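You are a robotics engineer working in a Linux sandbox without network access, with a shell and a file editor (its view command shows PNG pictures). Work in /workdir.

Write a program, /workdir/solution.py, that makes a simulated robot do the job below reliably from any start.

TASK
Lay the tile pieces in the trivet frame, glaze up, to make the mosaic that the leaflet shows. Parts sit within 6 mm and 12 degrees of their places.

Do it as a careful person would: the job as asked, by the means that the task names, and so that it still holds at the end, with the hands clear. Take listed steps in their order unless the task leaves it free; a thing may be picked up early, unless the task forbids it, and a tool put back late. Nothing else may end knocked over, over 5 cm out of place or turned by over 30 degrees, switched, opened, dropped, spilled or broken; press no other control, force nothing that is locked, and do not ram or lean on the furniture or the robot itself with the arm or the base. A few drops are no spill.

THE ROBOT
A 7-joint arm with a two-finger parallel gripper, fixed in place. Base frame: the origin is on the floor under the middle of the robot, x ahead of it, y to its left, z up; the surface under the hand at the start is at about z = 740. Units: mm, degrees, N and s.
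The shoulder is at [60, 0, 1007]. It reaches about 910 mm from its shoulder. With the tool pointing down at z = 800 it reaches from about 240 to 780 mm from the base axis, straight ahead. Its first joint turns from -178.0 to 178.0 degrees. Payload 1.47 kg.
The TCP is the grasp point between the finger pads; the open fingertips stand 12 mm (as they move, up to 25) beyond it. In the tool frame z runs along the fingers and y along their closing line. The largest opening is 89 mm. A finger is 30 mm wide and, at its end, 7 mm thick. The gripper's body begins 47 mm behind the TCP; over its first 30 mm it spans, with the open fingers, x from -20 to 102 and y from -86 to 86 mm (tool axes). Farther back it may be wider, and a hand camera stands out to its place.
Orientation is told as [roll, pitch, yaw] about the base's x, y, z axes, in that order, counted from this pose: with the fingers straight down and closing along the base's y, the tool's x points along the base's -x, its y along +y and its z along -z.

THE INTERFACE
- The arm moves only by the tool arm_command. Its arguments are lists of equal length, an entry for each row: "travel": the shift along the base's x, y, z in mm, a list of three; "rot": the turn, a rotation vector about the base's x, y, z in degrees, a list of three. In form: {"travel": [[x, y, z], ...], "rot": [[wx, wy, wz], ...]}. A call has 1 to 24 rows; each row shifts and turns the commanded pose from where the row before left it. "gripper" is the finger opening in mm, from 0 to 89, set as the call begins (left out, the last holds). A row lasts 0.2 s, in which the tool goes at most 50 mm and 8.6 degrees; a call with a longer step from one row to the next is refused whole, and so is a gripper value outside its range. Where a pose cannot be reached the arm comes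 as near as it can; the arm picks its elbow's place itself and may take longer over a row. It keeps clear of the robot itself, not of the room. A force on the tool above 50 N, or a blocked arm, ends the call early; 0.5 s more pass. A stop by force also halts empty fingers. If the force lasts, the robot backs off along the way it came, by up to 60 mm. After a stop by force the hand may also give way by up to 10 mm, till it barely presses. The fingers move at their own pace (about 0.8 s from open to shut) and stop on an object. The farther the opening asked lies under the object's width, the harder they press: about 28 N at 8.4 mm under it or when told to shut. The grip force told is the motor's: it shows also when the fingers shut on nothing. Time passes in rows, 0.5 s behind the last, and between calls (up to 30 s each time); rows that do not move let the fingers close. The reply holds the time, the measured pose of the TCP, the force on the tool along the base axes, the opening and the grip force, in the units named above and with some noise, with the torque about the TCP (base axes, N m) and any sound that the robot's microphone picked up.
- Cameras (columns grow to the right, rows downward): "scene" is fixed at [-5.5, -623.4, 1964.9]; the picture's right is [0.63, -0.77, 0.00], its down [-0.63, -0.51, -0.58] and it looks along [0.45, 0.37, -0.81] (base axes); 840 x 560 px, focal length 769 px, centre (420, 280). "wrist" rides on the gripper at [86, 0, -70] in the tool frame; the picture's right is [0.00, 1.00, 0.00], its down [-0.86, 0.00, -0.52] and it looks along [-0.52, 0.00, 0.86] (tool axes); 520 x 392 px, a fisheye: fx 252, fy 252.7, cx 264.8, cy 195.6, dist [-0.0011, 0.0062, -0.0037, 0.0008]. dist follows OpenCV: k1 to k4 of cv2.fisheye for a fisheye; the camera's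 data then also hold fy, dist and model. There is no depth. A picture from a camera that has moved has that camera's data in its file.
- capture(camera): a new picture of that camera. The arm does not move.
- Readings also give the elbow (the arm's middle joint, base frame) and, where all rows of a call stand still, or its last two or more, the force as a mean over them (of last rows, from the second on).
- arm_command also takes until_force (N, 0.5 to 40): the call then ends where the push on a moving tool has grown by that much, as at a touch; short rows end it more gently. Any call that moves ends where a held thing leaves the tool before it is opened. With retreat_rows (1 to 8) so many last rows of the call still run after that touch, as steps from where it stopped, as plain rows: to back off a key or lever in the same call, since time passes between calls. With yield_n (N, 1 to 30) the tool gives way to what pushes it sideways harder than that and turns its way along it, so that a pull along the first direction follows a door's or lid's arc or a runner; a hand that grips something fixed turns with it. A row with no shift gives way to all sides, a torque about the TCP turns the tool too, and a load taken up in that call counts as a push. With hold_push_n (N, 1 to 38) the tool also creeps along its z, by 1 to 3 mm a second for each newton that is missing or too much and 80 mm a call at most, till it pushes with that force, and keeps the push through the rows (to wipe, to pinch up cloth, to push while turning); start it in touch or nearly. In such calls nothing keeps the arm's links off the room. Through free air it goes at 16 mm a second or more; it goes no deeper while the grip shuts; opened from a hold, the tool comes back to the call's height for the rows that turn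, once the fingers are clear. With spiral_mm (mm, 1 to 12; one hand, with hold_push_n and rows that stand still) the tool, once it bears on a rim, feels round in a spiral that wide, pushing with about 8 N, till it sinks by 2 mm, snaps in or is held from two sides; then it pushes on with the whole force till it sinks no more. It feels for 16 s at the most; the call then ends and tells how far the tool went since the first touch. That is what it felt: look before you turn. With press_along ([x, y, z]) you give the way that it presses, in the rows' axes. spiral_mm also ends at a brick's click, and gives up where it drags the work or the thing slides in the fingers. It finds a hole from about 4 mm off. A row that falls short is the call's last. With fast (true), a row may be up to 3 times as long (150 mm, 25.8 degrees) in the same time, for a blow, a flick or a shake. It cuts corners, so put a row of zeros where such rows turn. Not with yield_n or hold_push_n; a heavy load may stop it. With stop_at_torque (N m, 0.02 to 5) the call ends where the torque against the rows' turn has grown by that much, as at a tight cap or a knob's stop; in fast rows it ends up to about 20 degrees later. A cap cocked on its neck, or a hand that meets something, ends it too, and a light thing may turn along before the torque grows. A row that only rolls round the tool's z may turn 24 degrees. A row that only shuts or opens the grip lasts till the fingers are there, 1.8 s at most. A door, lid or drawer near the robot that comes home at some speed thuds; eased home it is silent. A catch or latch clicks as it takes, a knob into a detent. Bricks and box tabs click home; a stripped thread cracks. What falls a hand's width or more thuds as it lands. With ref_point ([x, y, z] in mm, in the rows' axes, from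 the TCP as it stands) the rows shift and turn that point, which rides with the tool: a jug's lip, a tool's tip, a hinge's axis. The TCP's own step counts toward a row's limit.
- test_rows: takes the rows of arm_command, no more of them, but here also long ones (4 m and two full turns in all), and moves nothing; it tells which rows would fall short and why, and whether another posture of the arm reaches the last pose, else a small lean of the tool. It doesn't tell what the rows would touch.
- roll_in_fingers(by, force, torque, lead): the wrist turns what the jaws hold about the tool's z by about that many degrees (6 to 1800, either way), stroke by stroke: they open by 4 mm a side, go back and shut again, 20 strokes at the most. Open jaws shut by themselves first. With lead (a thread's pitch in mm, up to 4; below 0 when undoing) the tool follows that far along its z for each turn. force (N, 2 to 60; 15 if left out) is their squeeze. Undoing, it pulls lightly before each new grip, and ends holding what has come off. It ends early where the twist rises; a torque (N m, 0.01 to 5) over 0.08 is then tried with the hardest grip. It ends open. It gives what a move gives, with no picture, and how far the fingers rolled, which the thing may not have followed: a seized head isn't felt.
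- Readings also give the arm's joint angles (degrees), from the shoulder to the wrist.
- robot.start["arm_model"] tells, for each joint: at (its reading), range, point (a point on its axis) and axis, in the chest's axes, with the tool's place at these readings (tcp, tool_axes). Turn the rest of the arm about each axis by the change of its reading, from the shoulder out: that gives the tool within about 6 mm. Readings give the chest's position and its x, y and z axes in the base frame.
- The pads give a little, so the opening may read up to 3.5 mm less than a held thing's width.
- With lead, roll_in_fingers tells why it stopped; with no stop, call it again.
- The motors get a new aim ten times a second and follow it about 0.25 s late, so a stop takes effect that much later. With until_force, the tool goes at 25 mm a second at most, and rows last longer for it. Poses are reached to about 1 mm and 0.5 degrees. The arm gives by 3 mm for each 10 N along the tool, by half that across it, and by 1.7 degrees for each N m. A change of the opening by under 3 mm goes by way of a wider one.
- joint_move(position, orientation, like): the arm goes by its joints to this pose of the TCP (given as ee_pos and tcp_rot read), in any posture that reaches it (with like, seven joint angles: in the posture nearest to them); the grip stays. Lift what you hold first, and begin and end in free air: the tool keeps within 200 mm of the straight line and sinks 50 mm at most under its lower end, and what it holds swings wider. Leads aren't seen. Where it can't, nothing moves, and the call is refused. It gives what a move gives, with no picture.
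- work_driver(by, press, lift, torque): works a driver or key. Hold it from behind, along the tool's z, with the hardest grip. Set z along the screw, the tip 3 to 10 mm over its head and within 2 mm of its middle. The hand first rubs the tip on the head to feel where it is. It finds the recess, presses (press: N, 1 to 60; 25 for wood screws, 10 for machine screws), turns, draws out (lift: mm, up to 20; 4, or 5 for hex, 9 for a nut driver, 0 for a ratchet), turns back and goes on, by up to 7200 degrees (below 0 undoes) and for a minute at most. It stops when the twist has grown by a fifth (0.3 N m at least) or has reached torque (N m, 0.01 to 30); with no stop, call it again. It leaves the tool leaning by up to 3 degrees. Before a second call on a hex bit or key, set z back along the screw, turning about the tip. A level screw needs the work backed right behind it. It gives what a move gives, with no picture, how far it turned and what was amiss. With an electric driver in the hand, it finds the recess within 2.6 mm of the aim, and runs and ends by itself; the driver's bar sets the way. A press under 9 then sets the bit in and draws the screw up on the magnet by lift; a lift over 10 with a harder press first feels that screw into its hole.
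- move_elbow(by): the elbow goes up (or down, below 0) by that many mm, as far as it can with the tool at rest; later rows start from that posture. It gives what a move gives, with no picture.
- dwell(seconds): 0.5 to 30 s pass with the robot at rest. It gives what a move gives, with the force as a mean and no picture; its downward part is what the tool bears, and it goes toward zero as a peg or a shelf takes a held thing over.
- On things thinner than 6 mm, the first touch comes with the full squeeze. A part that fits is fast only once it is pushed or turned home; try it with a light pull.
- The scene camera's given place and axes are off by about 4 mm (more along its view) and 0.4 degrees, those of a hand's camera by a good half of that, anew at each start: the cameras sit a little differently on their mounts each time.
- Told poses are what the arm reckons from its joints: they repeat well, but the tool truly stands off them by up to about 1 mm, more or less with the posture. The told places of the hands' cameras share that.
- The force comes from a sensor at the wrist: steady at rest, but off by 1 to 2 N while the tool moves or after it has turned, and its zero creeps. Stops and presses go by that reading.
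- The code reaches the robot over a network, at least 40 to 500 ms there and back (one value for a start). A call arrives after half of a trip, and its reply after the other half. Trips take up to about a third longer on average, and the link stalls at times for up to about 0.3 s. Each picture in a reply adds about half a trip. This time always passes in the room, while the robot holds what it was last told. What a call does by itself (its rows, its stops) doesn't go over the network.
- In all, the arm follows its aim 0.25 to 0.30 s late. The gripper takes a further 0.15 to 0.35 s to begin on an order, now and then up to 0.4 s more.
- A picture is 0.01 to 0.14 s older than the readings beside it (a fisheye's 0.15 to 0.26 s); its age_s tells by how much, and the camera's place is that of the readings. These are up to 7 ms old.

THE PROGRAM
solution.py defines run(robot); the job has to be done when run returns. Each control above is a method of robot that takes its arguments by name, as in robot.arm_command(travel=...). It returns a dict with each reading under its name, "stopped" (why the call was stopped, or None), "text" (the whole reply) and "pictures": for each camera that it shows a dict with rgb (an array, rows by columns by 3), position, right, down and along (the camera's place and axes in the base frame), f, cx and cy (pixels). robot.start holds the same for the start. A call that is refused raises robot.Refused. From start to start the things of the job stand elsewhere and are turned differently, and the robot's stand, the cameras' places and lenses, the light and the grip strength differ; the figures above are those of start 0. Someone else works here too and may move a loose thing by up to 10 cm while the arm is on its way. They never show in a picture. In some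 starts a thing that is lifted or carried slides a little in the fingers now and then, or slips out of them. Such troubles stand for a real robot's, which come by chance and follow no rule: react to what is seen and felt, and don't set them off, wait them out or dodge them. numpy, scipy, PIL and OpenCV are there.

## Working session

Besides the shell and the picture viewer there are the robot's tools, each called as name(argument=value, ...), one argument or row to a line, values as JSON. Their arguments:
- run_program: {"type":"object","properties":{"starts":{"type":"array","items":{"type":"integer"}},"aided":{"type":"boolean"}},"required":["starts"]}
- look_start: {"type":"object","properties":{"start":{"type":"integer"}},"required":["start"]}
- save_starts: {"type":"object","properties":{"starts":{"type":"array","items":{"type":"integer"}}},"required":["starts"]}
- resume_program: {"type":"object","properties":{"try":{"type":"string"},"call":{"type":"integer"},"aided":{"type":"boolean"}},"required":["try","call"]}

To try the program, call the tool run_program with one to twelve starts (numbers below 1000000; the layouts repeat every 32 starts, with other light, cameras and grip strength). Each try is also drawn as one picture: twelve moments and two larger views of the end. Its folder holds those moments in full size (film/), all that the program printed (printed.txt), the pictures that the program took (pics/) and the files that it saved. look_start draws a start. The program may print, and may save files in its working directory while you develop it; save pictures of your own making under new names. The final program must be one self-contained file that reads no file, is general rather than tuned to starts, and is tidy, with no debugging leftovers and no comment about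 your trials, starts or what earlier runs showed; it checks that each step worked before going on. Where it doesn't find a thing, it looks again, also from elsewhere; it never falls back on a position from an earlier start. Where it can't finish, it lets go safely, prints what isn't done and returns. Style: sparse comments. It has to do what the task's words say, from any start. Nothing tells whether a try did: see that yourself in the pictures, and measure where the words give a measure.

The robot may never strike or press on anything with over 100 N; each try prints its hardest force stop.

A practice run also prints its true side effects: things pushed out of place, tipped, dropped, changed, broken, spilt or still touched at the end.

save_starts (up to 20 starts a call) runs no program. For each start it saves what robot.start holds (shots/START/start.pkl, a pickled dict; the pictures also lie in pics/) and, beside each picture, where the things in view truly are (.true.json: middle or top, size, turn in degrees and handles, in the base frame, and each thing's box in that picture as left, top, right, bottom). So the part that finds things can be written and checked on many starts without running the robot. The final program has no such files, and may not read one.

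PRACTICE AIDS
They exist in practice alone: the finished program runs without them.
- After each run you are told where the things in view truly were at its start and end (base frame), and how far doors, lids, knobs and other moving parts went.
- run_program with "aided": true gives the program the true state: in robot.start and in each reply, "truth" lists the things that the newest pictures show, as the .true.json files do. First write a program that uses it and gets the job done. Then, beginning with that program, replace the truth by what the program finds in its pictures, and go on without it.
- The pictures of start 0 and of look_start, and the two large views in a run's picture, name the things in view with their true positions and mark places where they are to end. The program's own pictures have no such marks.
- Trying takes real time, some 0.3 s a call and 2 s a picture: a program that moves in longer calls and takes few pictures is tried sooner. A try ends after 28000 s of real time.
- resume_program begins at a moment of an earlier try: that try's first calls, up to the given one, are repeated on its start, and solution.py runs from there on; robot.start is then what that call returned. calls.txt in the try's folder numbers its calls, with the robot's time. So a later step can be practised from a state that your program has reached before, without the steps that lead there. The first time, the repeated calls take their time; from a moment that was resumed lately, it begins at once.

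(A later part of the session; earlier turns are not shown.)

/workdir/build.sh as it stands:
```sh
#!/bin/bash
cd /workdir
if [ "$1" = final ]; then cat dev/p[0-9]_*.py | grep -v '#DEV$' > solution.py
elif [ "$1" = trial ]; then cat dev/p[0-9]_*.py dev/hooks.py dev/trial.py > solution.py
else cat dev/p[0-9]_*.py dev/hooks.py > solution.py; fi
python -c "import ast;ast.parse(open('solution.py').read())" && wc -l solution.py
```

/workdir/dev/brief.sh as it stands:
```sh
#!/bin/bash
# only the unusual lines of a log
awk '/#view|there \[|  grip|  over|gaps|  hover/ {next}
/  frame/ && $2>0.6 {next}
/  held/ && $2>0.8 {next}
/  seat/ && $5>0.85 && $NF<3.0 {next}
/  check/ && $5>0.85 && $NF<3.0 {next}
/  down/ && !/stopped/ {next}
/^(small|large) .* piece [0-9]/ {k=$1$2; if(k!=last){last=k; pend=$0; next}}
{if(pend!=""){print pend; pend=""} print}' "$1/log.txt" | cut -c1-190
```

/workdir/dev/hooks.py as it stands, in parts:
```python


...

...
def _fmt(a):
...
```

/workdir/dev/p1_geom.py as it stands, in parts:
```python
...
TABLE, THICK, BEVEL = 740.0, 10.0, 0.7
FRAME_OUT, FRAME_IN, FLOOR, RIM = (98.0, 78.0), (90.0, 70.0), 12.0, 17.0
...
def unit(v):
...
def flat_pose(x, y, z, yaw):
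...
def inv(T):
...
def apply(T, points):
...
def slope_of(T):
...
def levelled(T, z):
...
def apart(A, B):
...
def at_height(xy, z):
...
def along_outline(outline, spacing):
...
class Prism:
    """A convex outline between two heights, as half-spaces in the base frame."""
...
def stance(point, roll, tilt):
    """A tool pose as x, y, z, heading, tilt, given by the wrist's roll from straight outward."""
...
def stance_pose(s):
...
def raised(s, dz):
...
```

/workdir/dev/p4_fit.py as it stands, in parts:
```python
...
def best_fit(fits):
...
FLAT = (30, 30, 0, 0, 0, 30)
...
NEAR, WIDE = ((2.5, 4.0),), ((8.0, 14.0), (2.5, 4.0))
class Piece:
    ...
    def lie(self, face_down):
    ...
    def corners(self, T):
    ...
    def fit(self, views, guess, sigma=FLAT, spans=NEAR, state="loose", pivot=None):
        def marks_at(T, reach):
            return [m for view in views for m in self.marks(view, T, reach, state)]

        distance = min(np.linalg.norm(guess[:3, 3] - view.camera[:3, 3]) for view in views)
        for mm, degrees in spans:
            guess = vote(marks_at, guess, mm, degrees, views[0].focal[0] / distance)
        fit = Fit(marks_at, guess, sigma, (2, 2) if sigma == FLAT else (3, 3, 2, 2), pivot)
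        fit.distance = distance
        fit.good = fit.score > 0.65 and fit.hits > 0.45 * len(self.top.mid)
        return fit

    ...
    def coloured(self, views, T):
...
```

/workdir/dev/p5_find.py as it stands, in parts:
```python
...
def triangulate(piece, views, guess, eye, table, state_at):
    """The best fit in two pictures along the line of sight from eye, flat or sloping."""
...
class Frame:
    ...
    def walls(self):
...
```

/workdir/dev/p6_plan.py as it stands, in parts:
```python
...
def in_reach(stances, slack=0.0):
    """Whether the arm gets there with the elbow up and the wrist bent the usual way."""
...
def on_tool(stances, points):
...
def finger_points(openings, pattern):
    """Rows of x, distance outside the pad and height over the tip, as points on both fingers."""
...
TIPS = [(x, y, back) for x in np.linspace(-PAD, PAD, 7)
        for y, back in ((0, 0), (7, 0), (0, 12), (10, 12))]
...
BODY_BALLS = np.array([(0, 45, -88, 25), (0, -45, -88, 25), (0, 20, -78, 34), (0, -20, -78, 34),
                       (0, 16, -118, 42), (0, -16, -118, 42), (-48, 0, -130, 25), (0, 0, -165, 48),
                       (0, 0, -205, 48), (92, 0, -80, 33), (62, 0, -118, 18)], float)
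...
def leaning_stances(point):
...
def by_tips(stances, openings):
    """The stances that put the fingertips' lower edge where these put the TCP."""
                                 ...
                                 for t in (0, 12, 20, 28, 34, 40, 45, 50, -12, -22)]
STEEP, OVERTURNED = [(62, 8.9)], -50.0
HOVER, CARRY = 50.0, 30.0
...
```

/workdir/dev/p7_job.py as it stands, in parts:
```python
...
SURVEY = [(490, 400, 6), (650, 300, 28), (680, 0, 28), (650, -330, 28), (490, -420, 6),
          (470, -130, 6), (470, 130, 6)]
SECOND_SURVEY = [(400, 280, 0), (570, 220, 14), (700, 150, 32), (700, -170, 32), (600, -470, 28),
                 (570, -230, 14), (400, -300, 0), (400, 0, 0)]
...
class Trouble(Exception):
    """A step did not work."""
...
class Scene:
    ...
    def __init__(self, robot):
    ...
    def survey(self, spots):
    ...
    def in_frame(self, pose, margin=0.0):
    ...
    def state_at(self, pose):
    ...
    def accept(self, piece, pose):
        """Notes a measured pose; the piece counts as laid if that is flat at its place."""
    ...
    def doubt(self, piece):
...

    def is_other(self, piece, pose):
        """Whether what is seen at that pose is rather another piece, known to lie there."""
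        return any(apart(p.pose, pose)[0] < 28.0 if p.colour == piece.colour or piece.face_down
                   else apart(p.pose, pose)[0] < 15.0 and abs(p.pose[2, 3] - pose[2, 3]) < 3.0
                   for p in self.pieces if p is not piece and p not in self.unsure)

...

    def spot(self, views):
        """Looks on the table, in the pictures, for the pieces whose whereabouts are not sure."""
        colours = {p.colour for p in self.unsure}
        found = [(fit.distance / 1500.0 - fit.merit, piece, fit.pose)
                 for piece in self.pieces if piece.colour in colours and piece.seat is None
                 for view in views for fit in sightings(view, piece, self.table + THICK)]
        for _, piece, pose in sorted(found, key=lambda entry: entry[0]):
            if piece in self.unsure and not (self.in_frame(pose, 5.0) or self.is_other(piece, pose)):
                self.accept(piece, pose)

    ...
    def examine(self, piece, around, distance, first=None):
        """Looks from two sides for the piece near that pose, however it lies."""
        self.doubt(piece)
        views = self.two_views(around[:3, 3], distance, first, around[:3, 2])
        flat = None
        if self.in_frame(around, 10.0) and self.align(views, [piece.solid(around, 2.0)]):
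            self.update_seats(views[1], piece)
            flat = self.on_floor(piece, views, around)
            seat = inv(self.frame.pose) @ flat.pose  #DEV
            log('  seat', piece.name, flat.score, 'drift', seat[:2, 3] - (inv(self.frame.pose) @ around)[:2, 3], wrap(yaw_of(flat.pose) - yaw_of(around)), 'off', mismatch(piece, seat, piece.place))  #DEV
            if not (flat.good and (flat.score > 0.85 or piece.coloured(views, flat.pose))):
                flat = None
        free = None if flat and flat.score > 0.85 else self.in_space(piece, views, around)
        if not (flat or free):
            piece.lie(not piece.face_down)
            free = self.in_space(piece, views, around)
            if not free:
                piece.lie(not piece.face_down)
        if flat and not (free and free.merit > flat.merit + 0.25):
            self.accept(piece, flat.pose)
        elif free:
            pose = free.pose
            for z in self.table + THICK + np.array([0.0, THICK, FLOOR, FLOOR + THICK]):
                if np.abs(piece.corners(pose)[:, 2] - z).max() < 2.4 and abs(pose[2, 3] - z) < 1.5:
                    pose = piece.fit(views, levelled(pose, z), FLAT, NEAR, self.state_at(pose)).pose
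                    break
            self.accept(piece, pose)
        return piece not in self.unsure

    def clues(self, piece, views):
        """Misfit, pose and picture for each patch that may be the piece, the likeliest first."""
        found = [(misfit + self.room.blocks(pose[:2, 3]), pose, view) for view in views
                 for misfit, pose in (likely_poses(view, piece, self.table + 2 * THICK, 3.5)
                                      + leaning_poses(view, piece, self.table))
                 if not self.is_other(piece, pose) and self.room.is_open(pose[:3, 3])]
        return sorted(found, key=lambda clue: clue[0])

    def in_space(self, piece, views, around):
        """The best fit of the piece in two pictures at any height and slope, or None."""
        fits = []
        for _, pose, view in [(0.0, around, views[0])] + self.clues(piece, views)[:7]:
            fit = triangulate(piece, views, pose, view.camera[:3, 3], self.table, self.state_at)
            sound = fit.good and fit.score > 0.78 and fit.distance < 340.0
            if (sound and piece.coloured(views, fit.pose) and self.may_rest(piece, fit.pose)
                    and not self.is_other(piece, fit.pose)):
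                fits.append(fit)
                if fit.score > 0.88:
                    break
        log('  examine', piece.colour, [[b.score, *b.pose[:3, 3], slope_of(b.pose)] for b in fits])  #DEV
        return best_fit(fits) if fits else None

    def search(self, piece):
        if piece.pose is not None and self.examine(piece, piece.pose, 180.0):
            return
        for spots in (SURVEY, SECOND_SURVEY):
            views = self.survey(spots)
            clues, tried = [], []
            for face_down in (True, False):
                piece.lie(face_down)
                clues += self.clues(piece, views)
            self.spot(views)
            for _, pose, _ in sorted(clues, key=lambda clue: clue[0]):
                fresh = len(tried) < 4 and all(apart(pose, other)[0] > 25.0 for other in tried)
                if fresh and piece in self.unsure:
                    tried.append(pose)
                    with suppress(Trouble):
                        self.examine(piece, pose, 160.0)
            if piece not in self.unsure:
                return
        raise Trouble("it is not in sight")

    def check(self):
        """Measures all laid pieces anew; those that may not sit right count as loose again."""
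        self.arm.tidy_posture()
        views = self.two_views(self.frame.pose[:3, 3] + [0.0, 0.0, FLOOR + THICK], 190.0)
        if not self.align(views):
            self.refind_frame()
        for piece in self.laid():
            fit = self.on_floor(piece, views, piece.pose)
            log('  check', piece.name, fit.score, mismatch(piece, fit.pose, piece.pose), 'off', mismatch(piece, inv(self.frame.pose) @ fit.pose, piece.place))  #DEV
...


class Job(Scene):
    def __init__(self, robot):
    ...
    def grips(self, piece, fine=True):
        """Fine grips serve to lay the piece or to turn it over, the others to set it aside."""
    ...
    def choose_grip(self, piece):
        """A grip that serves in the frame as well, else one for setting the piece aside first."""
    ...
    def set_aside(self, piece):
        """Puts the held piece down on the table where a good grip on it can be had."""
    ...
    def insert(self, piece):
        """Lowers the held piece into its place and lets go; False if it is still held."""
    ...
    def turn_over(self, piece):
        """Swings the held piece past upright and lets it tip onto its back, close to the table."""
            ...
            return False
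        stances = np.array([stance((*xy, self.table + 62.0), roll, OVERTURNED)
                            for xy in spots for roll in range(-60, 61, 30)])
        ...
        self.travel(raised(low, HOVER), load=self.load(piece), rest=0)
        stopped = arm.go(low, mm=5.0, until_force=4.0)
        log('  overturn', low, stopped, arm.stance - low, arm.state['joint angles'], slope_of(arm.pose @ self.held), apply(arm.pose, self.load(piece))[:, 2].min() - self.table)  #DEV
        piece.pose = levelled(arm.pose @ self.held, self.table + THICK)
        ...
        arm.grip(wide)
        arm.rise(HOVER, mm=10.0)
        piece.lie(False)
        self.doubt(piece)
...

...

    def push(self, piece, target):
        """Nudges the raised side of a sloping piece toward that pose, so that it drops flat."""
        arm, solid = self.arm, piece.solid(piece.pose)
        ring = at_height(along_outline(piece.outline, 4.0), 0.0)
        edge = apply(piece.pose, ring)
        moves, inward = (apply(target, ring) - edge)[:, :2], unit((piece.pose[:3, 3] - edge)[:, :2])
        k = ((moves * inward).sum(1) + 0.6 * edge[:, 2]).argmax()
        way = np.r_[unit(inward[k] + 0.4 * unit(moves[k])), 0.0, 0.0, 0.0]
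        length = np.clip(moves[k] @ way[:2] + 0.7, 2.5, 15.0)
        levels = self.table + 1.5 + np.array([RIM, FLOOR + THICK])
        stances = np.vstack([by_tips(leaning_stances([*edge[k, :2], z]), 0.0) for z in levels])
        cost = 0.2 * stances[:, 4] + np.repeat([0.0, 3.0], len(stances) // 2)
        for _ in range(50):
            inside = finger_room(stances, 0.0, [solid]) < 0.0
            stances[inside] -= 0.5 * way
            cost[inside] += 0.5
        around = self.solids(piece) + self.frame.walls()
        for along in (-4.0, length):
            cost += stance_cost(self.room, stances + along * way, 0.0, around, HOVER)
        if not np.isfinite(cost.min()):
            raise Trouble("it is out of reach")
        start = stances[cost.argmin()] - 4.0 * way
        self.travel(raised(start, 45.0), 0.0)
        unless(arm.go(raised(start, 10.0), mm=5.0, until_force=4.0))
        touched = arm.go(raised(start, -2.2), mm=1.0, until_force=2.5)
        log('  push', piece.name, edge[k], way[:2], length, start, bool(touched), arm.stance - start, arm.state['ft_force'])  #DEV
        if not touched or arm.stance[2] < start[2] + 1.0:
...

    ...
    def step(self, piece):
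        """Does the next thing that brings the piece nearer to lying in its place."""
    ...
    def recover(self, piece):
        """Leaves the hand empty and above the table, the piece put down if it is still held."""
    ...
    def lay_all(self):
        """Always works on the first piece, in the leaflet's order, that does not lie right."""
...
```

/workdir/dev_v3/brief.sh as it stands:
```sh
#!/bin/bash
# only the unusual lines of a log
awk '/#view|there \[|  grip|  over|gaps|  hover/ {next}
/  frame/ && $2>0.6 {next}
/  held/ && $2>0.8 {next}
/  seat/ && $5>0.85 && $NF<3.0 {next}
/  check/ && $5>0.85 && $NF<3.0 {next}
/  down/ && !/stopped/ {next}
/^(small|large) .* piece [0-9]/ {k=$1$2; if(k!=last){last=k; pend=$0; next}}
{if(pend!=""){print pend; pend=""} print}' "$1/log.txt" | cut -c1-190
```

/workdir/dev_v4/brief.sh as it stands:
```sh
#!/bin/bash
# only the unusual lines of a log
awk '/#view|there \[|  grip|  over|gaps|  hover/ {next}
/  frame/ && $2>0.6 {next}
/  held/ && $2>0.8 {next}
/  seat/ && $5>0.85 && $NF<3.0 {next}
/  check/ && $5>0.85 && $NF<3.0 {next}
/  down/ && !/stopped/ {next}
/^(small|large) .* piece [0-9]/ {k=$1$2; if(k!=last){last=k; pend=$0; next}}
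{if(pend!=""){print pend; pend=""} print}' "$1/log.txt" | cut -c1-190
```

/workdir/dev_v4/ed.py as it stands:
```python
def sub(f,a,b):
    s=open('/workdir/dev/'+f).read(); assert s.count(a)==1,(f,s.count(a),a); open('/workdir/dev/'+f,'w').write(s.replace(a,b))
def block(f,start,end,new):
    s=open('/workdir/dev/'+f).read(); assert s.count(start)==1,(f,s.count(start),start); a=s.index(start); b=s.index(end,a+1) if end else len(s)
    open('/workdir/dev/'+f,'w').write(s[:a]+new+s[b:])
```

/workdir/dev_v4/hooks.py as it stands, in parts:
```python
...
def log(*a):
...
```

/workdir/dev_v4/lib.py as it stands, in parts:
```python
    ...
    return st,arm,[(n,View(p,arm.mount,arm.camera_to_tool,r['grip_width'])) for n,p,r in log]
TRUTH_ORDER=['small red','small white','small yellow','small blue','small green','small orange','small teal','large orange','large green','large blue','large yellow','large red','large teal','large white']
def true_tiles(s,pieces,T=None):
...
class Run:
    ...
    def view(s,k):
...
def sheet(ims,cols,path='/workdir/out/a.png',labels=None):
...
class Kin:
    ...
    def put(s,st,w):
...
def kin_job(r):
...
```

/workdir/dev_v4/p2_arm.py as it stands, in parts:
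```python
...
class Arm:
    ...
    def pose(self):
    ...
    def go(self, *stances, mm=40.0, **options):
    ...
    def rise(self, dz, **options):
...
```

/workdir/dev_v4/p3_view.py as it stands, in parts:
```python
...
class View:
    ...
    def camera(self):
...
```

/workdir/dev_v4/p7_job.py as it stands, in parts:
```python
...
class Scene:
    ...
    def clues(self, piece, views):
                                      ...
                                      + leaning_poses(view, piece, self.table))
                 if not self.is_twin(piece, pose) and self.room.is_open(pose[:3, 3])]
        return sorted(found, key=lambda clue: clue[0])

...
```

```bash
cd /workdir && python - <<'E'
import sys; sys.path.insert(0,'dev')
from ed import *
block('p7_job.py','''    def push(self, piece, target):''','''        for _ in range(50):''','''    def push(self, piece, target):
        """Nudges the raised side of a sloping piece toward that pose, so that it drops flat."""
        ring = at_height(along_outline(piece.outline, 4.0), 0.0)
        edge = apply(piece.pose, ring)
        moves, inward = (apply(target, ring) - edge)[:, :2], unit((piece.pose[:3, 3] - edge)[:, :2])
        k = ((moves * inward).sum(1) + 0.6 * edge[:, 2]).argmax()
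        way = unit(inward[k] + 0.4 * unit(moves[k]))
        levels = self.table + 1.5 + np.array([RIM, FLOOR + THICK])
        self.shove(piece, edge[k, :2], levels, way, np.clip(moves[k] @ way + 0.7, 2.5, 15.0))

    def topple(self, piece):
        """Tips over a piece that stands on edge, onto its back unless the frame is in the way."""
        ring = apply(piece.pose, at_height(along_outline(piece.outline, 3.0), -THICK / 2))
        level = ring[:, 2].max() - 7.0
        top = ring[ring[:, 2] > level, :2].mean(0)
        way = unit(piece.pose[:2, 2]) * (1.0 if piece.face_down else -1.0)
        if self.in_frame(flat_pose(*(top + 30.0 * way), 0.0, 0.0)):
            way = -way
        self.shove(piece, top, np.array([level]), way, 24.0)

    def shove(self, piece, xy, levels, way, length):
        """Pushes the piece that way with the shut fingertips, at the first level that serves."""
        arm, solid, way = self.arm, piece.solid(piece.pose), np.r_[way, 0.0, 0.0, 0.0]
        stances = np.vstack([by_tips(leaning_stances([*xy, z]), 0.0) for z in levels])
        cost = 0.2 * stances[:, 4] + np.repeat(0.6 * levels, len(stances) // len(levels))
''')
sub('p7_job.py',"log('  push', piece.name, edge[k], way[:2]","log('  push', piece.name, xy, way[:2]")
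E
cat > /tmp/t.py <<'E'
import sys,time,re; sys.path.insert(0,'/workdir/dev')
from lib import *
np.set_printoptions(precision=1,suppress=True,linewidth=200)
G=Job.__init__.__globals__
def pr(*a): print(*[np.round(x,2).tolist() if isinstance(x,(list,np.ndarray)) and not (isinstance(x,list) and x and isinstance(x[0],str)) else x for x in a])
for run,name,ks,xy in (('017_start10','small white',(44,45),(718,-90)),('017_start18','small green',(140,141),(520,40))):
    r=Run(run); job=kin_job(r); job.frame.pose=r.d['frame']; G['log']=pr
    p=[q for q in job.pieces if q.name.startswith(name)][0]
    for q in job.pieces:
        if q is p: break
        q.seat=r.d['seats'][q.name]; q.pose=job.frame.pose@q.seat
    vs=[r.view(k) for k in ks]; job.two_views=lambda *a,**k: vs
    t=time.time(); print(job.examine(p,flat_pose(*xy,750,0),180.), p.face_down, p.pose[:3,3], slope_of(p.pose), time.time()-t)
    job.arm.state=job.arm.robot.put(stance((500,0,900),0,0),89.)
    for it in range(2):
        t=time.time(); g=job.choose_grip(p); print('grip',g.stance,g.fine,g.width,g.grips.flaw[g.index],time.time()-t)
        job.grip=g; job.held=inv(stance_pose(g.stance))@p.pose; job.arm.state=job.arm.robot.put(raised(g.stance,CARRY),g.width)
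        if g.fine: print(job.turn_over(p)); break
        t=time.time(); job.set_aside(p); print(time.time()-t)
E
./build.sh; python dev/lint.py; python /tmp/t.py
```

```text
1948 solution.py
undefined {'trial'}
self.? set()
unused ['_look']
long [1343, 1946, 1948]
  examine white [[0.83, 503.54, 22.51, 754.87, 3.05]]
True False [503.5  22.5 754.9] 3.048797402322238 5.811885833740234
grip [507.   21.7 774.5  76.3   0. ] False 43.37206703522802 0.0 0.24065876007080078
  aside 675.0 210.0 None [0.0, 0.0, 0.0]
1.709263563156128
grip [676.2 206.6 769.4  18.9   0. ] True 43.37206703522802 0.0 0.009601831436157227
  overturn [450.0, 135.0, 802.0, -40.91, -50.0] None [0.0, 0.0, 0.0, 0.0, 0.0] [0.0, 0.0, 0.0, 0.0, 0.0, 50.0, 60.0] 49.99999999999997 20.624593659310676
True
  frame 0.9761904761904762 294 [0.02, 0.5] -0.7810998163076874 0.0629624456415172
  frame 0.9787234042553191 329 [-0.46, -0.48] -0.9532695532275284 0.027883302298107537
  seat small green piece 0.2857142857142857 drift [2.4, -4.98] 13.626005901639502 off 99.77377280275296
  examine green []
  examine clay [[0.99, 477.15, 32.29, 749.52, 1.32]]
True True [477.4  32.2 750. ] 0.0 3.3910040855407715
grip [481.1  35.5 765.9  76.   62. ] True 36.00045361376657 2.8 0.020669937133789062
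  overturn [465.0, 90.0, 802.0, 72.53, -50.0] None [0.0, 0.0, 0.0, 0.0, -0.0] [0.0, 0.0, 0.0, 0.0, 0.0, 50.0, -60.0] 112.0 52.59526082729542
True
```

```bash
cd /workdir && cp dev/trial.py dev/trial_stress.py && cat > dev/trial.py <<'E'


def run(robot):
    job = Job(robot); arm = job.arm
    arm.go(stance((420, -330, 900), 0, 0), rest=2, gripper=40.0)
    for tilt, roll, xy in ((-40, 0, (400, -330)), (-50, 0, (400, -330)), (-60, 0, (400, -330)), (62, -150, (300, -330)), (68, -150, (300, -330)), (74, -150, (300, -330))):
        g = stance((*xy, 825), roll, tilt)
        arm.go(raised(g, 60), rest=1); arm.go(g, rest=2)
        st = arm.rise(-75, mm=3.5, until_force=3.0)
        s = arm.stance
        tips = on_tool(s[None], finger_points([arm.opening], TIPS))[0][:, 2].min() - 740
        balls = on_tool(s[None], BODY_BALLS[:, :3])[0][:, 2] - BODY_BALLS[:, 3] - 740
        log(tilt, bool(st), s, 'tips', tips, 'balls', balls, arm.state['moment'], arm.state['joint angles'], in_reach(s[None]))
        arm.rise(110)
E
./build.sh trial
```

```text
1962 solution.py
```

run_program(
  starts=[12],
  aided=true,
)

```text
start 12: the program ran to its end; ended at 65 s after 27 calls; force stops 0; side effects: none; picture: runs/018_start12/film.png
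truly, at the start (base frame, mm): trivet frame middle [629.0, 151.0, 749.0], turned -92.0 degrees; small tile piece middle [667.0, 423.0, 745.0], turned -18.0 degrees; small tile piece middle [463.0, 129.0, 745.0], turned -51.0 degrees; small tile piece middle [674.0, -172.0, 745.0], turned 138.0 degrees; small tile piece middle [772.0, 105.0, 745.0], turned 176.0 degrees; small tile piece middle [478.0, -6.0, 745.0], turned -59.0 degrees; small tile piece middle [435.0, 320.0, 745.0], turned -17.0 degrees; small tile piece middle [501.0, 209.0, 745.0], turned 16.0 degrees; large tile piece middle [366.0, 447.0, 745.0], turned 13.0 degrees; large tile piece middle [590.0, -47.0, 745.0], turned 180.0 degrees; large tile piece middle [748.0, -45.0, 745.0], turned -159.0 degrees; large tile piece middle [756.0, 333.0, 745.0], turned -95.0 degrees; large tile piece middle [769.0, 207.0, 745.0], turned -26.0 degrees; large tile piece middle [615.0, 332.0, 745.0], turned 139.0 degrees; large tile piece middle [363.0, -71.0, 745.0], turned -71.0 degrees
truly, at the end (base frame, mm): trivet frame middle [629.0, 151.0, 749.0], turned -92.0 degrees; small tile piece middle [667.0, 423.0, 745.0], turned -18.0 degrees; small tile piece middle [463.0, 129.0, 745.0], turned -51.0 degrees; small tile piece middle [674.0, -172.0, 745.0], turned 138.0 degrees; small tile piece middle [772.0, 105.0, 745.0], turned 176.0 degrees; small tile piece middle [478.0, -6.0, 745.0], turned -59.0 degrees; small tile piece middle [435.0, 320.0, 745.0], turned -17.0 degrees; small tile piece middle [501.0, 209.0, 745.0], turned 16.0 degrees; large tile piece middle [366.0, 447.0, 745.0], turned 13.0 degrees; large tile piece middle [590.0, -47.0, 745.0], turned 180.0 degrees; large tile piece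 middle [748.0, -45.0, 745.0], turned -159.0 degrees; large tile piece middle [756.0, 333.0, 745.0], turned -95.0 degrees; large tile piece middle [769.0, 207.0, 745.0], turned -26.0 degrees; large tile piece middle [615.0, 332.0, 745.0], turned 139.0 degrees; large tile piece middle [363.0, -71.0, 745.0], turned -71.0 degrees
```

```bash
cd /workdir && cat runs/018_start12/log.txt; python - <<'E'
import cv2,glob,numpy as np
fs=sorted(glob.glob('/workdir/runs/018_start12/film/*.png')); print([f.split('/')[-1] for f in fs], cv2.imread(fs[0]).shape)
ims=[cv2.imread(f) for f in fs[1:10]]
cv2.imwrite('/workdir/out/a.png',np.vstack([np.hstack([cv2.resize(i,(480,320),interpolation=cv2.INTER_AREA) for i in ims[k:k+3]]) for k in (0,3,6)]))
E
```

```text
-40 True [400.30 -330.70 768.50 -44.11 -40.20] tips 0.39 balls [70.71 70.71 54.08 54.08 76.63 76.63 133.78 106.53 137.08 -2.78 60.61] [0.01 -0.03 0.00] [-22.50 55.00 -31.90 77.20 20.50 95.30 -13.70] [True]
-50 True [400.20 -330.90 771.60 -44.02 -49.90] tips 4.58 balls [63.28 63.28 47.84 47.84 65.61 65.61 127.05 89.88 115.65 -20.24 42.18] [-0.04 -0.08 0.02] [-29.00 64.80 -28.10 59.70 18.60 110.60 -11.60] [True]
-60 True [400.10 -329.70 790.00 -44.23 -59.60] tips 24.85 balls [69.53 69.53 55.47 55.47 67.71 67.71 132.19 85.50 105.74 -21.87 38.24] [-0.12 -0.07 0.05] [-43.80 83.00 -1.90 21.40 1.70 135.20 -0.60] [False]
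62 True [300.50 -329.90 764.70 96.00 62.10] tips 0.15 balls [40.88 40.88 27.20 27.20 37.92 37.92 18.11 53.91 72.63 110.44 116.71] [-0.02 0.02 -0.02] [-68.80 55.30 5.40 79.80 14.40 104.40 -163.50] [True]
68 True [299.90 -329.80 763.00 96.01 68.20] tips 0.11 balls [30.68 30.68 17.97 17.97 24.82 24.82 1.71 36.28 51.13 105.13 106.39] [0.08 0.03 -0.01] [-70.20 61.60 7.00 72.10 14.50 111.60 -162.20] [True]
74 True [300.10 -330.50 770.10 95.98 73.90] tips 9.00 balls [29.50 29.50 17.73 17.73 20.82 20.82 -4.97 27.86 38.95 107.68 104.39] [-0.05 -0.01 0.00] [-71.50 66.90 8.90 64.70 14.80 119.10 -160.00] [True]
['00_0s.png', '01_6s.png', '02_11s.png', '03_17s.png', '04_24s.png', '05_32s.png', '06_32s.png', '07_39s.png', '08_46s.png', '09_55s.png', '10_63s.png', '11_65s.png'] (400, 640, 3)
```

View /workdir/out/a.png

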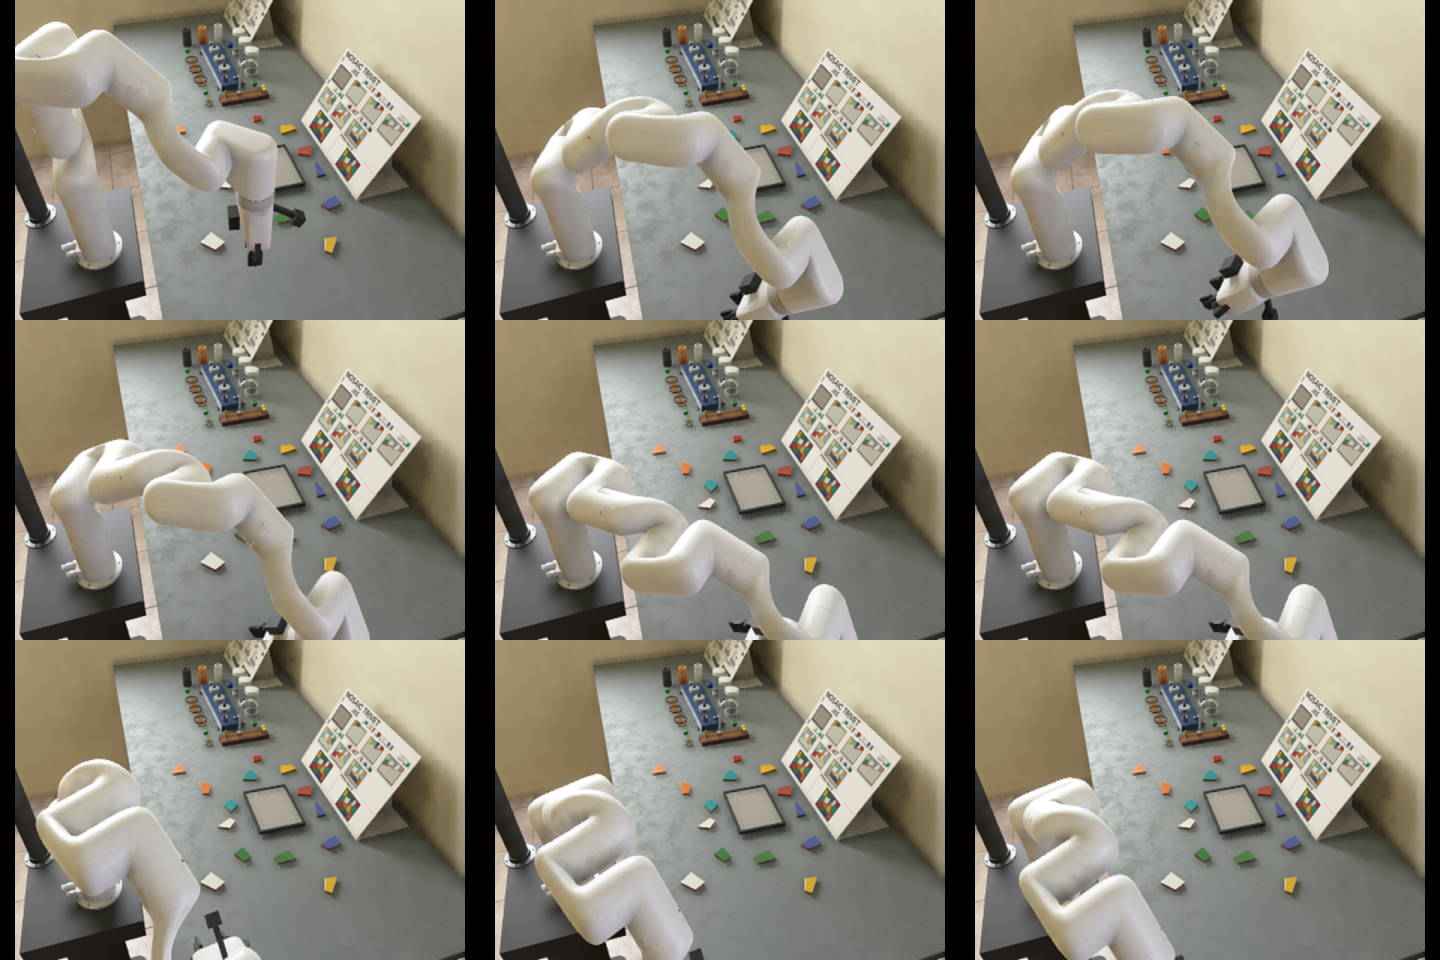

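```bash
cd /workdir && python - <<'E'
import sys; sys.path.insert(0,'dev')
from ed import *
sub('p6_plan.py','STEEP, OVERTURNED = [(62, 8.9)], -50.0','STEEP, OVERTURNED = [(64, 8.9)], -48.0')
sub('p7_job.py','self.table + 62.0), roll, OVERTURNED','self.table + 57.0), roll, OVERTURNED')
sub('p7_job.py','stopped = arm.go(low, mm=5.0, until_force=4.0)','arm.go(raised(low, -23.0), mm=4.0, until_force=4.0)')
sub('p7_job.py',"log('  overturn', low, stopped,","log('  overturn', low, arm.state['stopped'],")
sub('p7_job.py','''        arm.rise(HOVER, mm=10.0)
        piece.lie''','''        arm.rise(HOVER + 20.0, mm=10.0)
        piece.lie''')
block('p7_job.py','''    def is_other(self''','''    def spot(self''','''    def sure_others(self, piece):
        return [p for p in self.pieces if p is not piece and p not in self.unsure]

    def is_twin(self, piece, pose):
        return any(apart(p.pose, pose)[0] < 28.0 and (p.colour == piece.colour or piece.face_down)
                   for p in self.sure_others(piece))

    def may_rest(self, piece, pose):
        """Whether the piece could lie so: in nothing else, and propped up if it is not level."""
        ring = along_outline(piece.outline, 5.0)
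        ring = np.vstack([ring, ring / 2])
        body = apply(pose, np.vstack([at_height(ring, -THICK), at_height(ring, -THICK / 2)]))
        solids = [p.solid(p.pose) for p in self.sure_others(piece)] + self.frame.walls()
        solids.append(Prism(self.frame.pose, self.frame.outer, 0.0, FLOOR))
        gap, low = min(s.gap(body).min() for s in solids), body[:, 2].min() - self.table
        unpropped = low < 4.0 and not 10.0 < slope_of(pose) < 80.0
        return min(gap, low) > -3.8 and (gap < 5.0 or unpropped) and not self.is_twin(piece, pose)

''')
sub('p7_job.py','''            if piece in self.unsure and not (self.in_frame(pose, 5.0) or self.is_other(piece, pose)):''','''            if piece in self.unsure and not self.in_frame(pose, 5.0) and self.may_rest(piece, pose):''')
sub('p7_job.py','if not self.is_other(piece, pose) and self.room.is_open','if not self.is_twin(piece, pose) and self.room.is_open')
sub('p4_fit.py','''        fit.distance = distance
''','''        fit.distance, fit.face_down = distance, self.face_down
''')
block('p7_job.py','''        if not (flat or free):
''','''    def clues(self''','''        if flat and not (free and free.merit > flat.merit + 0.25):
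            self.accept(piece, flat.pose)
        elif free:
            piece.lie(free.face_down)
            pose = free.pose
            for z in self.table + THICK + np.array([0.0, THICK, FLOOR, FLOOR + THICK]):
                if np.abs(piece.corners(pose)[:, 2] - z).max() < 2.4 and abs(pose[2, 3] - z) < 1.5:
                    pose = piece.fit(views, levelled(pose, z), FLAT, NEAR, self.state_at(pose)).pose
                    break
            self.accept(piece, pose)
            if apart(pose, around)[0] > 60.0:
                self.doubt(piece)
        return bool(flat or free)

''')
block('p7_job.py','''    def in_space(self''','''    def check(self''','''    def in_space(self, piece, views, around):
        """The best fit of the piece in two pictures, either face up, at any slope; or None."""
        fits = []
        for _ in piece.faces:
            for _, pose, view in [(0.0, around, views[0])] + self.clues(piece, views)[:7]:
                if any(fit.score > 0.88 for fit in fits):
                    break
                fit = triangulate(piece, views, pose, view.camera[:3, 3], self.table, self.state_at)
                if (fit.good and fit.score > 0.78 and fit.distance < 340.0
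                        and piece.coloured(views, fit.pose) and self.may_rest(piece, fit.pose)):
                    fits.append(fit)
            piece.lie(not piece.face_down)
        log('  examine', [[b.score, b.face_down, *b.pose[:3, 3], slope_of(b.pose)] for b in fits])  #DEV
        return best_fit(fits) if fits else None

    def search(self, piece):
        with suppress(Trouble):
            if piece.pose is not None and self.examine(piece, piece.pose, 180.0):
                return
        for spots in (SURVEY, SECOND_SURVEY):
            views, clues, tried = self.survey(spots), [], []
            for face_down in (True, False):
                piece.lie(face_down)
                clues += self.clues(piece, views)
            self.spot(views)
            if piece not in self.unsure:
                return
            for _, pose, _ in sorted(clues, key=lambda clue: clue[0]):
                if len(tried) < 4 and all(apart(pose, other)[0] > 25.0 for other in tried):
                    tried.append(pose)
                    with suppress(Trouble):
                        if self.examine(piece, pose, 160.0):
                            return
        raise Trouble("it is not in sight")

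''')
E
./build.sh; python dev/lint.py; python /tmp/t.py
```

```text
1951 solution.py
undefined {'trial'}
self.? set()
unused ['_look']
long [1949, 1951]
  examine [[1.0, 1.0, 720.98, -111.36, 750.3, 0.73]]
True True [ 720.9 -111.3  750. ] 0.0 9.053700685501099
grip [ 721.7 -108.4  771.1  -15.3    0. ] False 31.63659096361084 0.0 0.21270751953125
  aside 615.0 -270.0 None [0.0, 0.0, 0.0]
1.4159326553344727
grip [ 614.7 -278.3  765.1   62.6   64. ] True 43.37206703522803 0.36 0.003499269485473633
  overturn [570.0, -300.0, 797.0, 29.53, -48.0] None [0.0, 0.0, -23.0, 0.0, 0.0] [0.0, 0.0, 0.0, 0.0, 0.0, 50.0, -60.0] 111.99999999999991 15.587713689365955
True
  frame 0.9761904761904762 294 [0.02, 0.5] -0.7810998163076874 0.0629624456415172
  frame 0.9787234042553191 329 [-0.46, -0.48] -0.9532695532275284 0.027883302298107537
  seat small green piece 0.2857142857142857 drift [2.4, -4.98] 13.626005901639502 off 99.77377280275296
  examine [[0.99, 1.0, 477.15, 32.29, 749.52, 1.32]]
True True [477.4  32.2 750. ] 0.0 3.4727723598480225
grip [481.   35.3 765.4  76.   64. ] True 36.00045361376657 1.7999999999999998 0.020392894744873047
  overturn [465.0, 90.0, 797.0, 72.53, -48.0] None [0.0, 0.0, -23.0, 0.0, 0.0] [0.0, 0.0, 0.0, 0.0, 0.0, 50.0, -60.0] 111.99999999999996 24.16764416508056
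True
```

```bash
cd /workdir && cat > dev/trial.py <<'E'


def trial(job):
    global OVERTURNED
    def lay(n):
        for p in job.pieces[n:]: job.tries[p] += 1000
        job.lay_all()
        for p in job.pieces[n:]: job.tries[p] -= 1000
    odd = int(abs(job.arm.robot.start['ee_pos'][1]) * 10) % 2
    for k, p in enumerate(job.pieces):
        edge = (k + odd) % 3 == 2
        OVERTURNED = -26.0 if edge else -48.0
        p.faces.reverse(); p.lie(True); job.known_grips.clear()
        log('TRIAL upset', p.name, 'edge' if edge else 'flip')
        grip = job.arm.grip
        def grip2(w):
            if edge and job.arm.stance[4] < -20 and w > job.arm.opening + 15: job.arm.rise(-25.0, mm=2.0, until_force=2.5)
            return grip(w)
        job.arm.grip = grip2
        for _ in range(8):
            if not p.face_down: break
            job.grip = None
            try: job.step(p)
            except Trouble as t: log('  TROUBLE in trial', t); job.recover(p)
        del job.arm.grip
        p.faces.reverse(); p.lie(False); job.known_grips.clear(); OVERTURNED = -48.0
        log('TRIAL done')
        lay(k + 1)
E
./build.sh trial
```

```text
1979 solution.py
```

run_program(
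  starts=[12,17],
  aided=true,
)

```text
start 12: the program ran to its end; ended at 2732 s after 1356 calls; force stops 0; side effects: none; picture: runs/019_start12/film.png
truly, at the start (base frame, mm): trivet frame middle [629.0, 151.0, 749.0], turned -92.0 degrees; small tile piece middle [667.0, 423.0, 745.0], turned -18.0 degrees; small tile piece middle [463.0, 129.0, 745.0], turned -51.0 degrees; small tile piece middle [674.0, -172.0, 745.0], turned 138.0 degrees; small tile piece middle [772.0, 105.0, 745.0], turned 176.0 degrees; small tile piece middle [478.0, -6.0, 745.0], turned -59.0 degrees; small tile piece middle [435.0, 320.0, 745.0], turned -17.0 degrees; small tile piece middle [501.0, 209.0, 745.0], turned 16.0 degrees; large tile piece middle [366.0, 447.0, 745.0], turned 13.0 degrees; large tile piece middle [590.0, -47.0, 745.0], turned 180.0 degrees; large tile piece middle [748.0, -45.0, 745.0], turned -159.0 degrees; large tile piece middle [756.0, 333.0, 745.0], turned -95.0 degrees; large tile piece middle [769.0, 207.0, 745.0], turned -26.0 degrees; large tile piece middle [615.0, 332.0, 745.0], turned 139.0 degrees; large tile piece middle [363.0, -71.0, 745.0], turned -71.0 degrees
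truly, at the end (base frame, mm): trivet frame middle [629.0, 151.0, 749.0], turned -92.0 degrees; small tile piece middle [676.0, 79.0, 757.0], turned -92.0 degrees; small tile piece middle [380.0, 194.0, 757.0], turned -110.0 degrees; small tile piece middle [671.0, 222.0, 757.0], turned -95.0 degrees; small tile piece middle [667.0, 138.0, 757.0], turned -93.0 degrees; small tile piece middle [579.0, 170.0, 757.0], turned -91.0 degrees; small tile piece middle [591.0, 81.0, 757.0], turned -91.0 degrees; small tile piece middle [627.0, 219.0, 757.0], turned -92.0 degrees; large tile piece middle [614.0, 164.0, 757.0], turned -92.0 degrees; large tile piece middle [680.0, 184.0, 757.0], turned -92.0 degrees; large tile piece middle [577.0, 120.0, 757.0], turned -92.0 degrees; large tile piece middle [619.0, 119.0, 757.0], turned -92.0 degrees; large tile piece middle [589.0, 217.0, 757.0], turned -92.0 degrees; large tile piece middle [640.0, 85.0, 757.0], turned -92.0 degrees; large tile piece middle [645.0, 179.0, 757.0], turned -91.0 degrees
Not done: the small white piece (it is not in sight).
13 of 14 pieces lie in their places.
time 2732.3 views 397 troubles 7

start 17: the program ran to its end; ended at 2712 s after 1319 calls; force stops 0; side effects: none; picture: runs/019_start17/film.png
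truly, at the start (base frame, mm): trivet frame middle [675.0, 110.0, 749.0], turned -90.0 degrees; small tile piece middle [803.0, 190.0, 745.0], turned 82.0 degrees; small tile piece middle [557.0, -62.0, 745.0], turned 81.0 degrees; small tile piece middle [729.0, -163.0, 745.0], turned 175.0 degrees; small tile piece middle [733.0, 405.0, 745.0], turned 165.0 degrees; small tile piece middle [800.0, 59.0, 745.0], turned 141.0 degrees; small tile piece middle [476.0, 363.0, 745.0], turned 79.0 degrees; small tile piece middle [606.0, 279.0, 745.0], turned 1.0 degrees; large tile piece middle [459.0, 246.0, 745.0], turned 173.0 degrees; large tile piece middle [574.0, -229.0, 745.0], turned -40.0 degrees; large tile piece middle [758.0, -49.0, 745.0], turned 129.0 degrees; large tile piece middle [731.0, 318.0, 745.0], turned -44.0 degrees; large tile piece middle [437.0, 151.0, 745.0], turned 101.0 degrees; large tile piece middle [542.0, 110.0, 745.0], turned 169.0 degrees; large tile piece middle [651.0, -109.0, 745.0], turned 159.0 degrees
truly, at the end (base frame, mm): trivet frame middle [683.0, 140.0, 749.0], turned -89.0 degrees; small tile piece middle [735.0, 69.0, 757.0], turned -90.0 degrees; small tile piece middle [723.0, 106.0, 757.0], turned -88.0 degrees; small tile piece middle [721.0, 214.0, 757.0], turned -91.0 degrees; small tile piece middle [722.0, 129.0, 757.0], turned -89.0 degrees; small tile piece middle [634.0, 158.0, 757.0], turned -88.0 degrees; small tile piece middle [646.0, 69.0, 757.0], turned -87.0 degrees; small tile piece middle [678.0, 207.0, 757.0], turned -88.0 degrees; large tile piece middle [668.0, 153.0, 757.0], turned -89.0 degrees; large tile piece middle [733.0, 177.0, 757.0], turned -88.0 degrees; large tile piece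 middle [634.0, 105.0, 757.0], turned -88.0 degrees; large tile piece middle [676.0, 106.0, 757.0], turned -88.0 degrees; large tile piece middle [639.0, 204.0, 757.0], turned -88.0 degrees; large tile piece middle [696.0, 73.0, 757.0], turned -89.0 degrees; large tile piece middle [696.0, 167.0, 757.0], turned -88.0 degrees
14 of 14 pieces lie in their places.
time 2712.0 views 366 troubles 10
```

```bash
cd /workdir; for s in 12 17; do echo "=== $s"; dev/brief.sh runs/019_start$s | grep -v "^  slid \|^  update\|piece [0-9.]*$\|^  aside.*None" | sed -E 's/^  overturn \[[^]]*\] (None|stopped)[^[]*\[[^]]*\] \[[^]]*\]/ OV \1/; s/^  examine/ ex/; s/\.[0-9]+ ([-0-9])/ \1/3g; s/TRIAL upset/\n##/; s/^  held ([0-9.]+).*slope/ held \1 slope/; s/^  push ([a-z]+ [a-z]+).*(True|False).*/ PUSH \2/; s/^  pushed (True|False).*/ pushed \1/' | cut -c1-100 | tr '\n' ';' | sed 's/;##/\n##/g'; echo; done
```

```text
=== 12
  find [358] [[626.56 149.38]];touch 740.04 [-0.30 -0.10 0.40];calib 0.84 [628.54 150.55 740.04] -91.99;missing [];
## large green piece flip;TRIAL done; ex [[0.94 False 568.78 -153.84 755 88.23]]; PUSH False; pushed False; ex [[1.00 False 553.31 -171.54 749 1.14]];
## small yellow piece edge;TRIAL done; ex [[1.00 False 580.34 -115.12 750 0.18]];
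## small red piece flip;  TROUBLE in trial the arm fell short; ex []; ex [[1.00 True 667.27 425.93 749 2.31]];TRIAL done; ex [[1.00 False 500.07 343.18 749 1.48]];
## small white piece flip;TRIAL done; ex []; ex []; ex [[0.79 False 387.74 430.89 770 34.48] [0.79 False 385 434 767 36.21] [0.84 False 381 434 766 40.; ex []; ex []; ex [[0.84 False 382.12 434.41 766 39.30]]; ex []; ex []; ex []; ex []; ex []; ex []; ex [[0.94 False 438.77 281.95 773 40.61]]; ex []; ex []; ex []; ex []; ex []; ex []; ex []; ex []; ex [];  TROUBLE it is not in sight; ex []; ex []; ex []; ex []; ex []; ex []; ex []; ex []; ex [];  TROUBLE it is not in sight; ex []; ex []; ex [[0.84 False 381.70 434.30 766 40.09]]; ex []; ex []; ex []; ex []; ex [];  TROUBLE it is not in sight;
## small blue piece edge;TRIAL done; ex [[0.99 False 627.58 -78.01 751 87.07]]; PUSH False; pushed False; ex [[1.00 False 615.59 -93.08 750 2.44]];
## large white piece flip;TRIAL done; ex [[1.00 True 436.69 -137.75 750 0.17]]; ex [[1.00 False 439.81 -159.98 749 0.41]];
## small teal piece flip;TRIAL done; ex [[1.00 True 428.93 217.87 750 0.38]];  TROUBLE the fingers met something; ex [[0.95 True 428.90 217.83 750 0.97]]; ex [[1.00 False 380.06 242.98 750 0.71]];
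## large yellow piece edge;  TROUBLE in trial stopped in row 9: the held thing left the tool; the commanded pose is now the mea; ex [[1.00 True 662.45 355.94 750 0.90]]; ex [[1.00 True 662.16 356.04 750 0.14]];TRIAL done; ex [[0.79 False 544.67 431.52 756 87.85]]; PUSH False; pushed False; ex [[1.00 False 519.53 439.69 750 0.33]];
## large teal piece flip;TRIAL done; ex [[1.00 True 517.48 343.14 750 0.57]]; ex [[1.00 False 535.66 359.13 750 1.22]];
## large red piece flip;TRIAL done; ex [[0.94 True 501.04 316.66 750 0.32]]; ex [[0.95 False 500.33 379.92 750 0.60]];  doubt small white piece 1.00 0.00;
## large orange piece edge;  doubt small white piece 1.00 0.00;  doubt small white piece 1.00 0.00;TRIAL done; ex [[0.92 False 306.17 514.75 758 88.61]]; PUSH False; pushed False; ex [[1.00 False 292.74 489.84 749 0.72]];  doubt small white piece 1.00 0.00;
## small orange piece flip;  doubt small white piece 0.90 0.03;  doubt small white piece 1.00 0.00;TRIAL done; ex [[1.00 True 489.98 406.64 750 0.25]];  doubt small white piece 1.00 0.00; ex [[1.00 False 542.59 287.60 750 2.43]]; ex [[1.00 False 542.81 286.98 750 0.94]];
## large blue piece flip;TRIAL done; ex [[0.92 True 582.08 -143.64 750 0.99]]; ex [[0.97 True 556.17 -173.03 750 1.08]]; ex [[0.83 True 545.27 -172.34 754 90.22]]; PUSH False; pushed False; ex [[1.00 False 558.62 -168.41 749 0.64]];
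## small green piece edge;  TROUBLE in trial it slipped out; ex [[0.97 True 469.23 4.14 750 0.97]];TRIAL done; ex []; ex [[0.80 False 438.83 -81.05 760 89.18]]; PUSH False; pushed False; ex [[0.94 False 409.62 -73.90 750 0.92]];
=== 17
  find [313 77] [[674.05 108.71] [654.27 88.51]];touch 739.44 [-0.10 0.00 0.60];calib 0.16 [680.55 110.39 739.44] -89.09;  TROUBLE the frame could not be measured;  find [272 54] [[682.07 137.14] [662.40 116.57]];touch 739.44 [0.30 0.00 0.30];calib 0.76 [682.09 139.81 739.44] -88.84;missing [];
## large green piece flip;TRIAL done; ex [[1.00 True 505.05 -178.80 749 0.59]]; ex [[0.97 False 520.05 -165.50 748 0.84]];
## small yellow piece edge;TRIAL done; ex [[0.89 False 645.35 -220.25 764 89.32]]; PUSH False; pushed False; ex [[1.00 False 617.23 -244.06 748 0.66]];
## small red piece flip;TRIAL done; ex [[1.00 True 438.01 449.86 749 1.32]]; ex [[1.00 False 439.72 450.78 749 1.23]];  down [-0.25 -0.25] 0.00 lift 0.50 stopped in row 11: the force o [-0.15 0 0.37] 0.09 [0 0 0.70];
## small white piece flip;TRIAL done; ex [];  TROUBLE it is out of reach; ex []; ex []; ex []; ex [[0.87 False 622.96 251.37 770 11.13]]; ex []; ex [[1.00 True 496.96 -137.38 754 90.25]]; ex [[0.99 True 495.49 -137.29 756 91.40]]; PUSH False; pushed False; ex [[1.00 False 483.08 -137.33 749 0.70]];  TROUBLE stopped in row 13: the held thing left the tool; the commanded pose is now the measured on;  seat small white piece 1.00 drift [-1.67 -2.88] 1.09 off 4.05;
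## small blue piece edge;TRIAL done; ex []; ex []; ex []; ex []; ex [];  TROUBLE it is not in sight; ex []; ex [[0.80 True 538.00 369.23 751 91.22]]; ex [[0.93 True 536.84 368.35 750 90.70]]; PUSH False; pushed False; ex [[0.96 False 531.60 371.23 751 16.26]];
## large white piece flip;  TROUBLE in trial it slipped out; ex [[1.00 True 646.28 -116.84 749 0.87]];TRIAL done; ex [[1.00 True 517.82 -159.85 749 0.17]]; ex [[1.00 False 511.00 -124.27 749 0.22]];
## small teal piece flip;  TROUBLE in trial the fingers shut on nothing; ex [[1.00 True 603.13 277.28 747 0.78]];TRIAL done; ex [[0.89 True 425.41 456.13 749 2.51]]; ex [[1.00 False 410.11 458.48 748 0.33]];
## large yellow piece edge;TRIAL done; ex []; ex []; ex [[0.86 True 544.12 377.15 756 90.74]]; ex [[0.94 True 542.45 376.96 755 90.24]]; PUSH False; pushed False; ex [[0.98 False 533.45 382.41 749 0.56]];
## large teal piece flip;TRIAL done; ex [[1.00 True 535.17 17.14 749 0.31]];  TROUBLE stopped in row 2: the held thing left the tool; the commanded pose is now the measured one; ex [[1.00 True 574.86 81.58 749 0.59]]; ex [[0.94 True 575.06 81.96 749 0.34]];  TROUBLE the fingers shut on nothing; ex [[0.89 True 575.33 83.27 749 1.41]]; ex [[1.00 False 479.87 6.96 749 1.56]]; held 0.79 slope 0.77;
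## large red piece flip;TRIAL done; ex [[0.86 True 449.46 66.39 750 0.25] [0.86 True 449 66 750 0.29] [0.86 True 449 66 750 0.26] [0.86; held 0.79 slope 1.28; ex [[1.00 False 445.64 57.50 749 1.96]];  slide large white piece [1.69 0.22] -1.26 [707.44 170 787 14 8.00] 26.68 True [0 -0 -0 -0 -0.10] [;
## large orange piece edge;TRIAL done; ex [[0.84 False 364.52 246.05 753 87.77] [0.84 False 364 246 753 87.78]]; PUSH False; pushed False; ex [[1.00 False 345.57 230.97 749 0.70]];
## small orange piece flip;TRIAL done; ex [[1.00 True 438.18 427.31 750 1.83]]; ex [];  slide large yellow piece [1.38 1.56] -1.25 [673.56 98 789 -65 16.00] 31.44 True [0 0 0 -0 0.20] [0; ex []; ex []; ex [[0.89 False 447.31 413.06 755 88.52]]; PUSH False; pushed False; ex [[0.99 False 434.66 434.15 749 0.59]];
## large blue piece flip;  TROUBLE in trial the fingers shut on nothing; ex [[1.00 True 759.93 -48.39 749 0.38]];TRIAL done; ex [[0.97 True 494.22 -190.28 749 0.73]];  TROUBLE stopped in row 2: the held thing left the tool; the commanded pose is now the measured one; ex [[0.88 True 463.37 -230.92 749 0.32] [0.92 True 463 -230 749 0.54]]; ex [[1.00 False 460.31 -225.95 749 0.53]];
## small green piece edge;TRIAL done; ex []; ex [[0.85 True 662.48 -51.60 753 90.37] [0.86 True 662 -51 753 90.38]]; PUSH False; pushed False; ex [[0.92 False 655.40 -64.40 748 1.17]];  slide large orange piece [2.10 -0.20] -0.81 [668.80 153 789 29 16.00] 24.92 True [0 -1 -0 -0 0.10];  check small white piece 1.00 0.33 off 3.83;
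```

```bash
cd /workdir && python - <<'E'
import sys,re; sys.path.insert(0,'/workdir/dev')
from lib import *
ims=[];lab=[]
for run,key in (('019_start12','TRIAL upset small white'),('019_start17','TRIAL upset small blue'),('019_start17','TRIAL upset large yellow'),('019_start17','TRIAL upset small white')):
    L=open(f'/workdir/runs/{run}/log.txt').read(); i=L.index(key); i=L.index('TRIAL done',i); ks=[int(k) for k in re.findall(r'#view (\d+)',L[i:])[:2]]
    r=Run(run)
    for k in ks:
        v=r.view(k); ims.append(v.rgb[:300,60:460]); lab.append(f'{run} {k}')
    print(run,ks,[(t['centre'],t['yaw'],t.get('tilt')) for t in v.truth if 'tile' in t['name'] and t.get('tilt',0)>20])
sheet(ims,4,labels=lab)
E
```

```text
019_start12 [66, 67] [([383.0, 198.0, 757.0], -106.0, 90)]
019_start17 [108, 109] [([545.0, 372.0, 752.0], 67.0, 90)]
019_start17 [199, 200] [([549.0, 379.0, 756.0], -114.0, 90)]
019_start17 [61, 62] [([503.0, -139.0, 757.0], -88.0, 90)]
```

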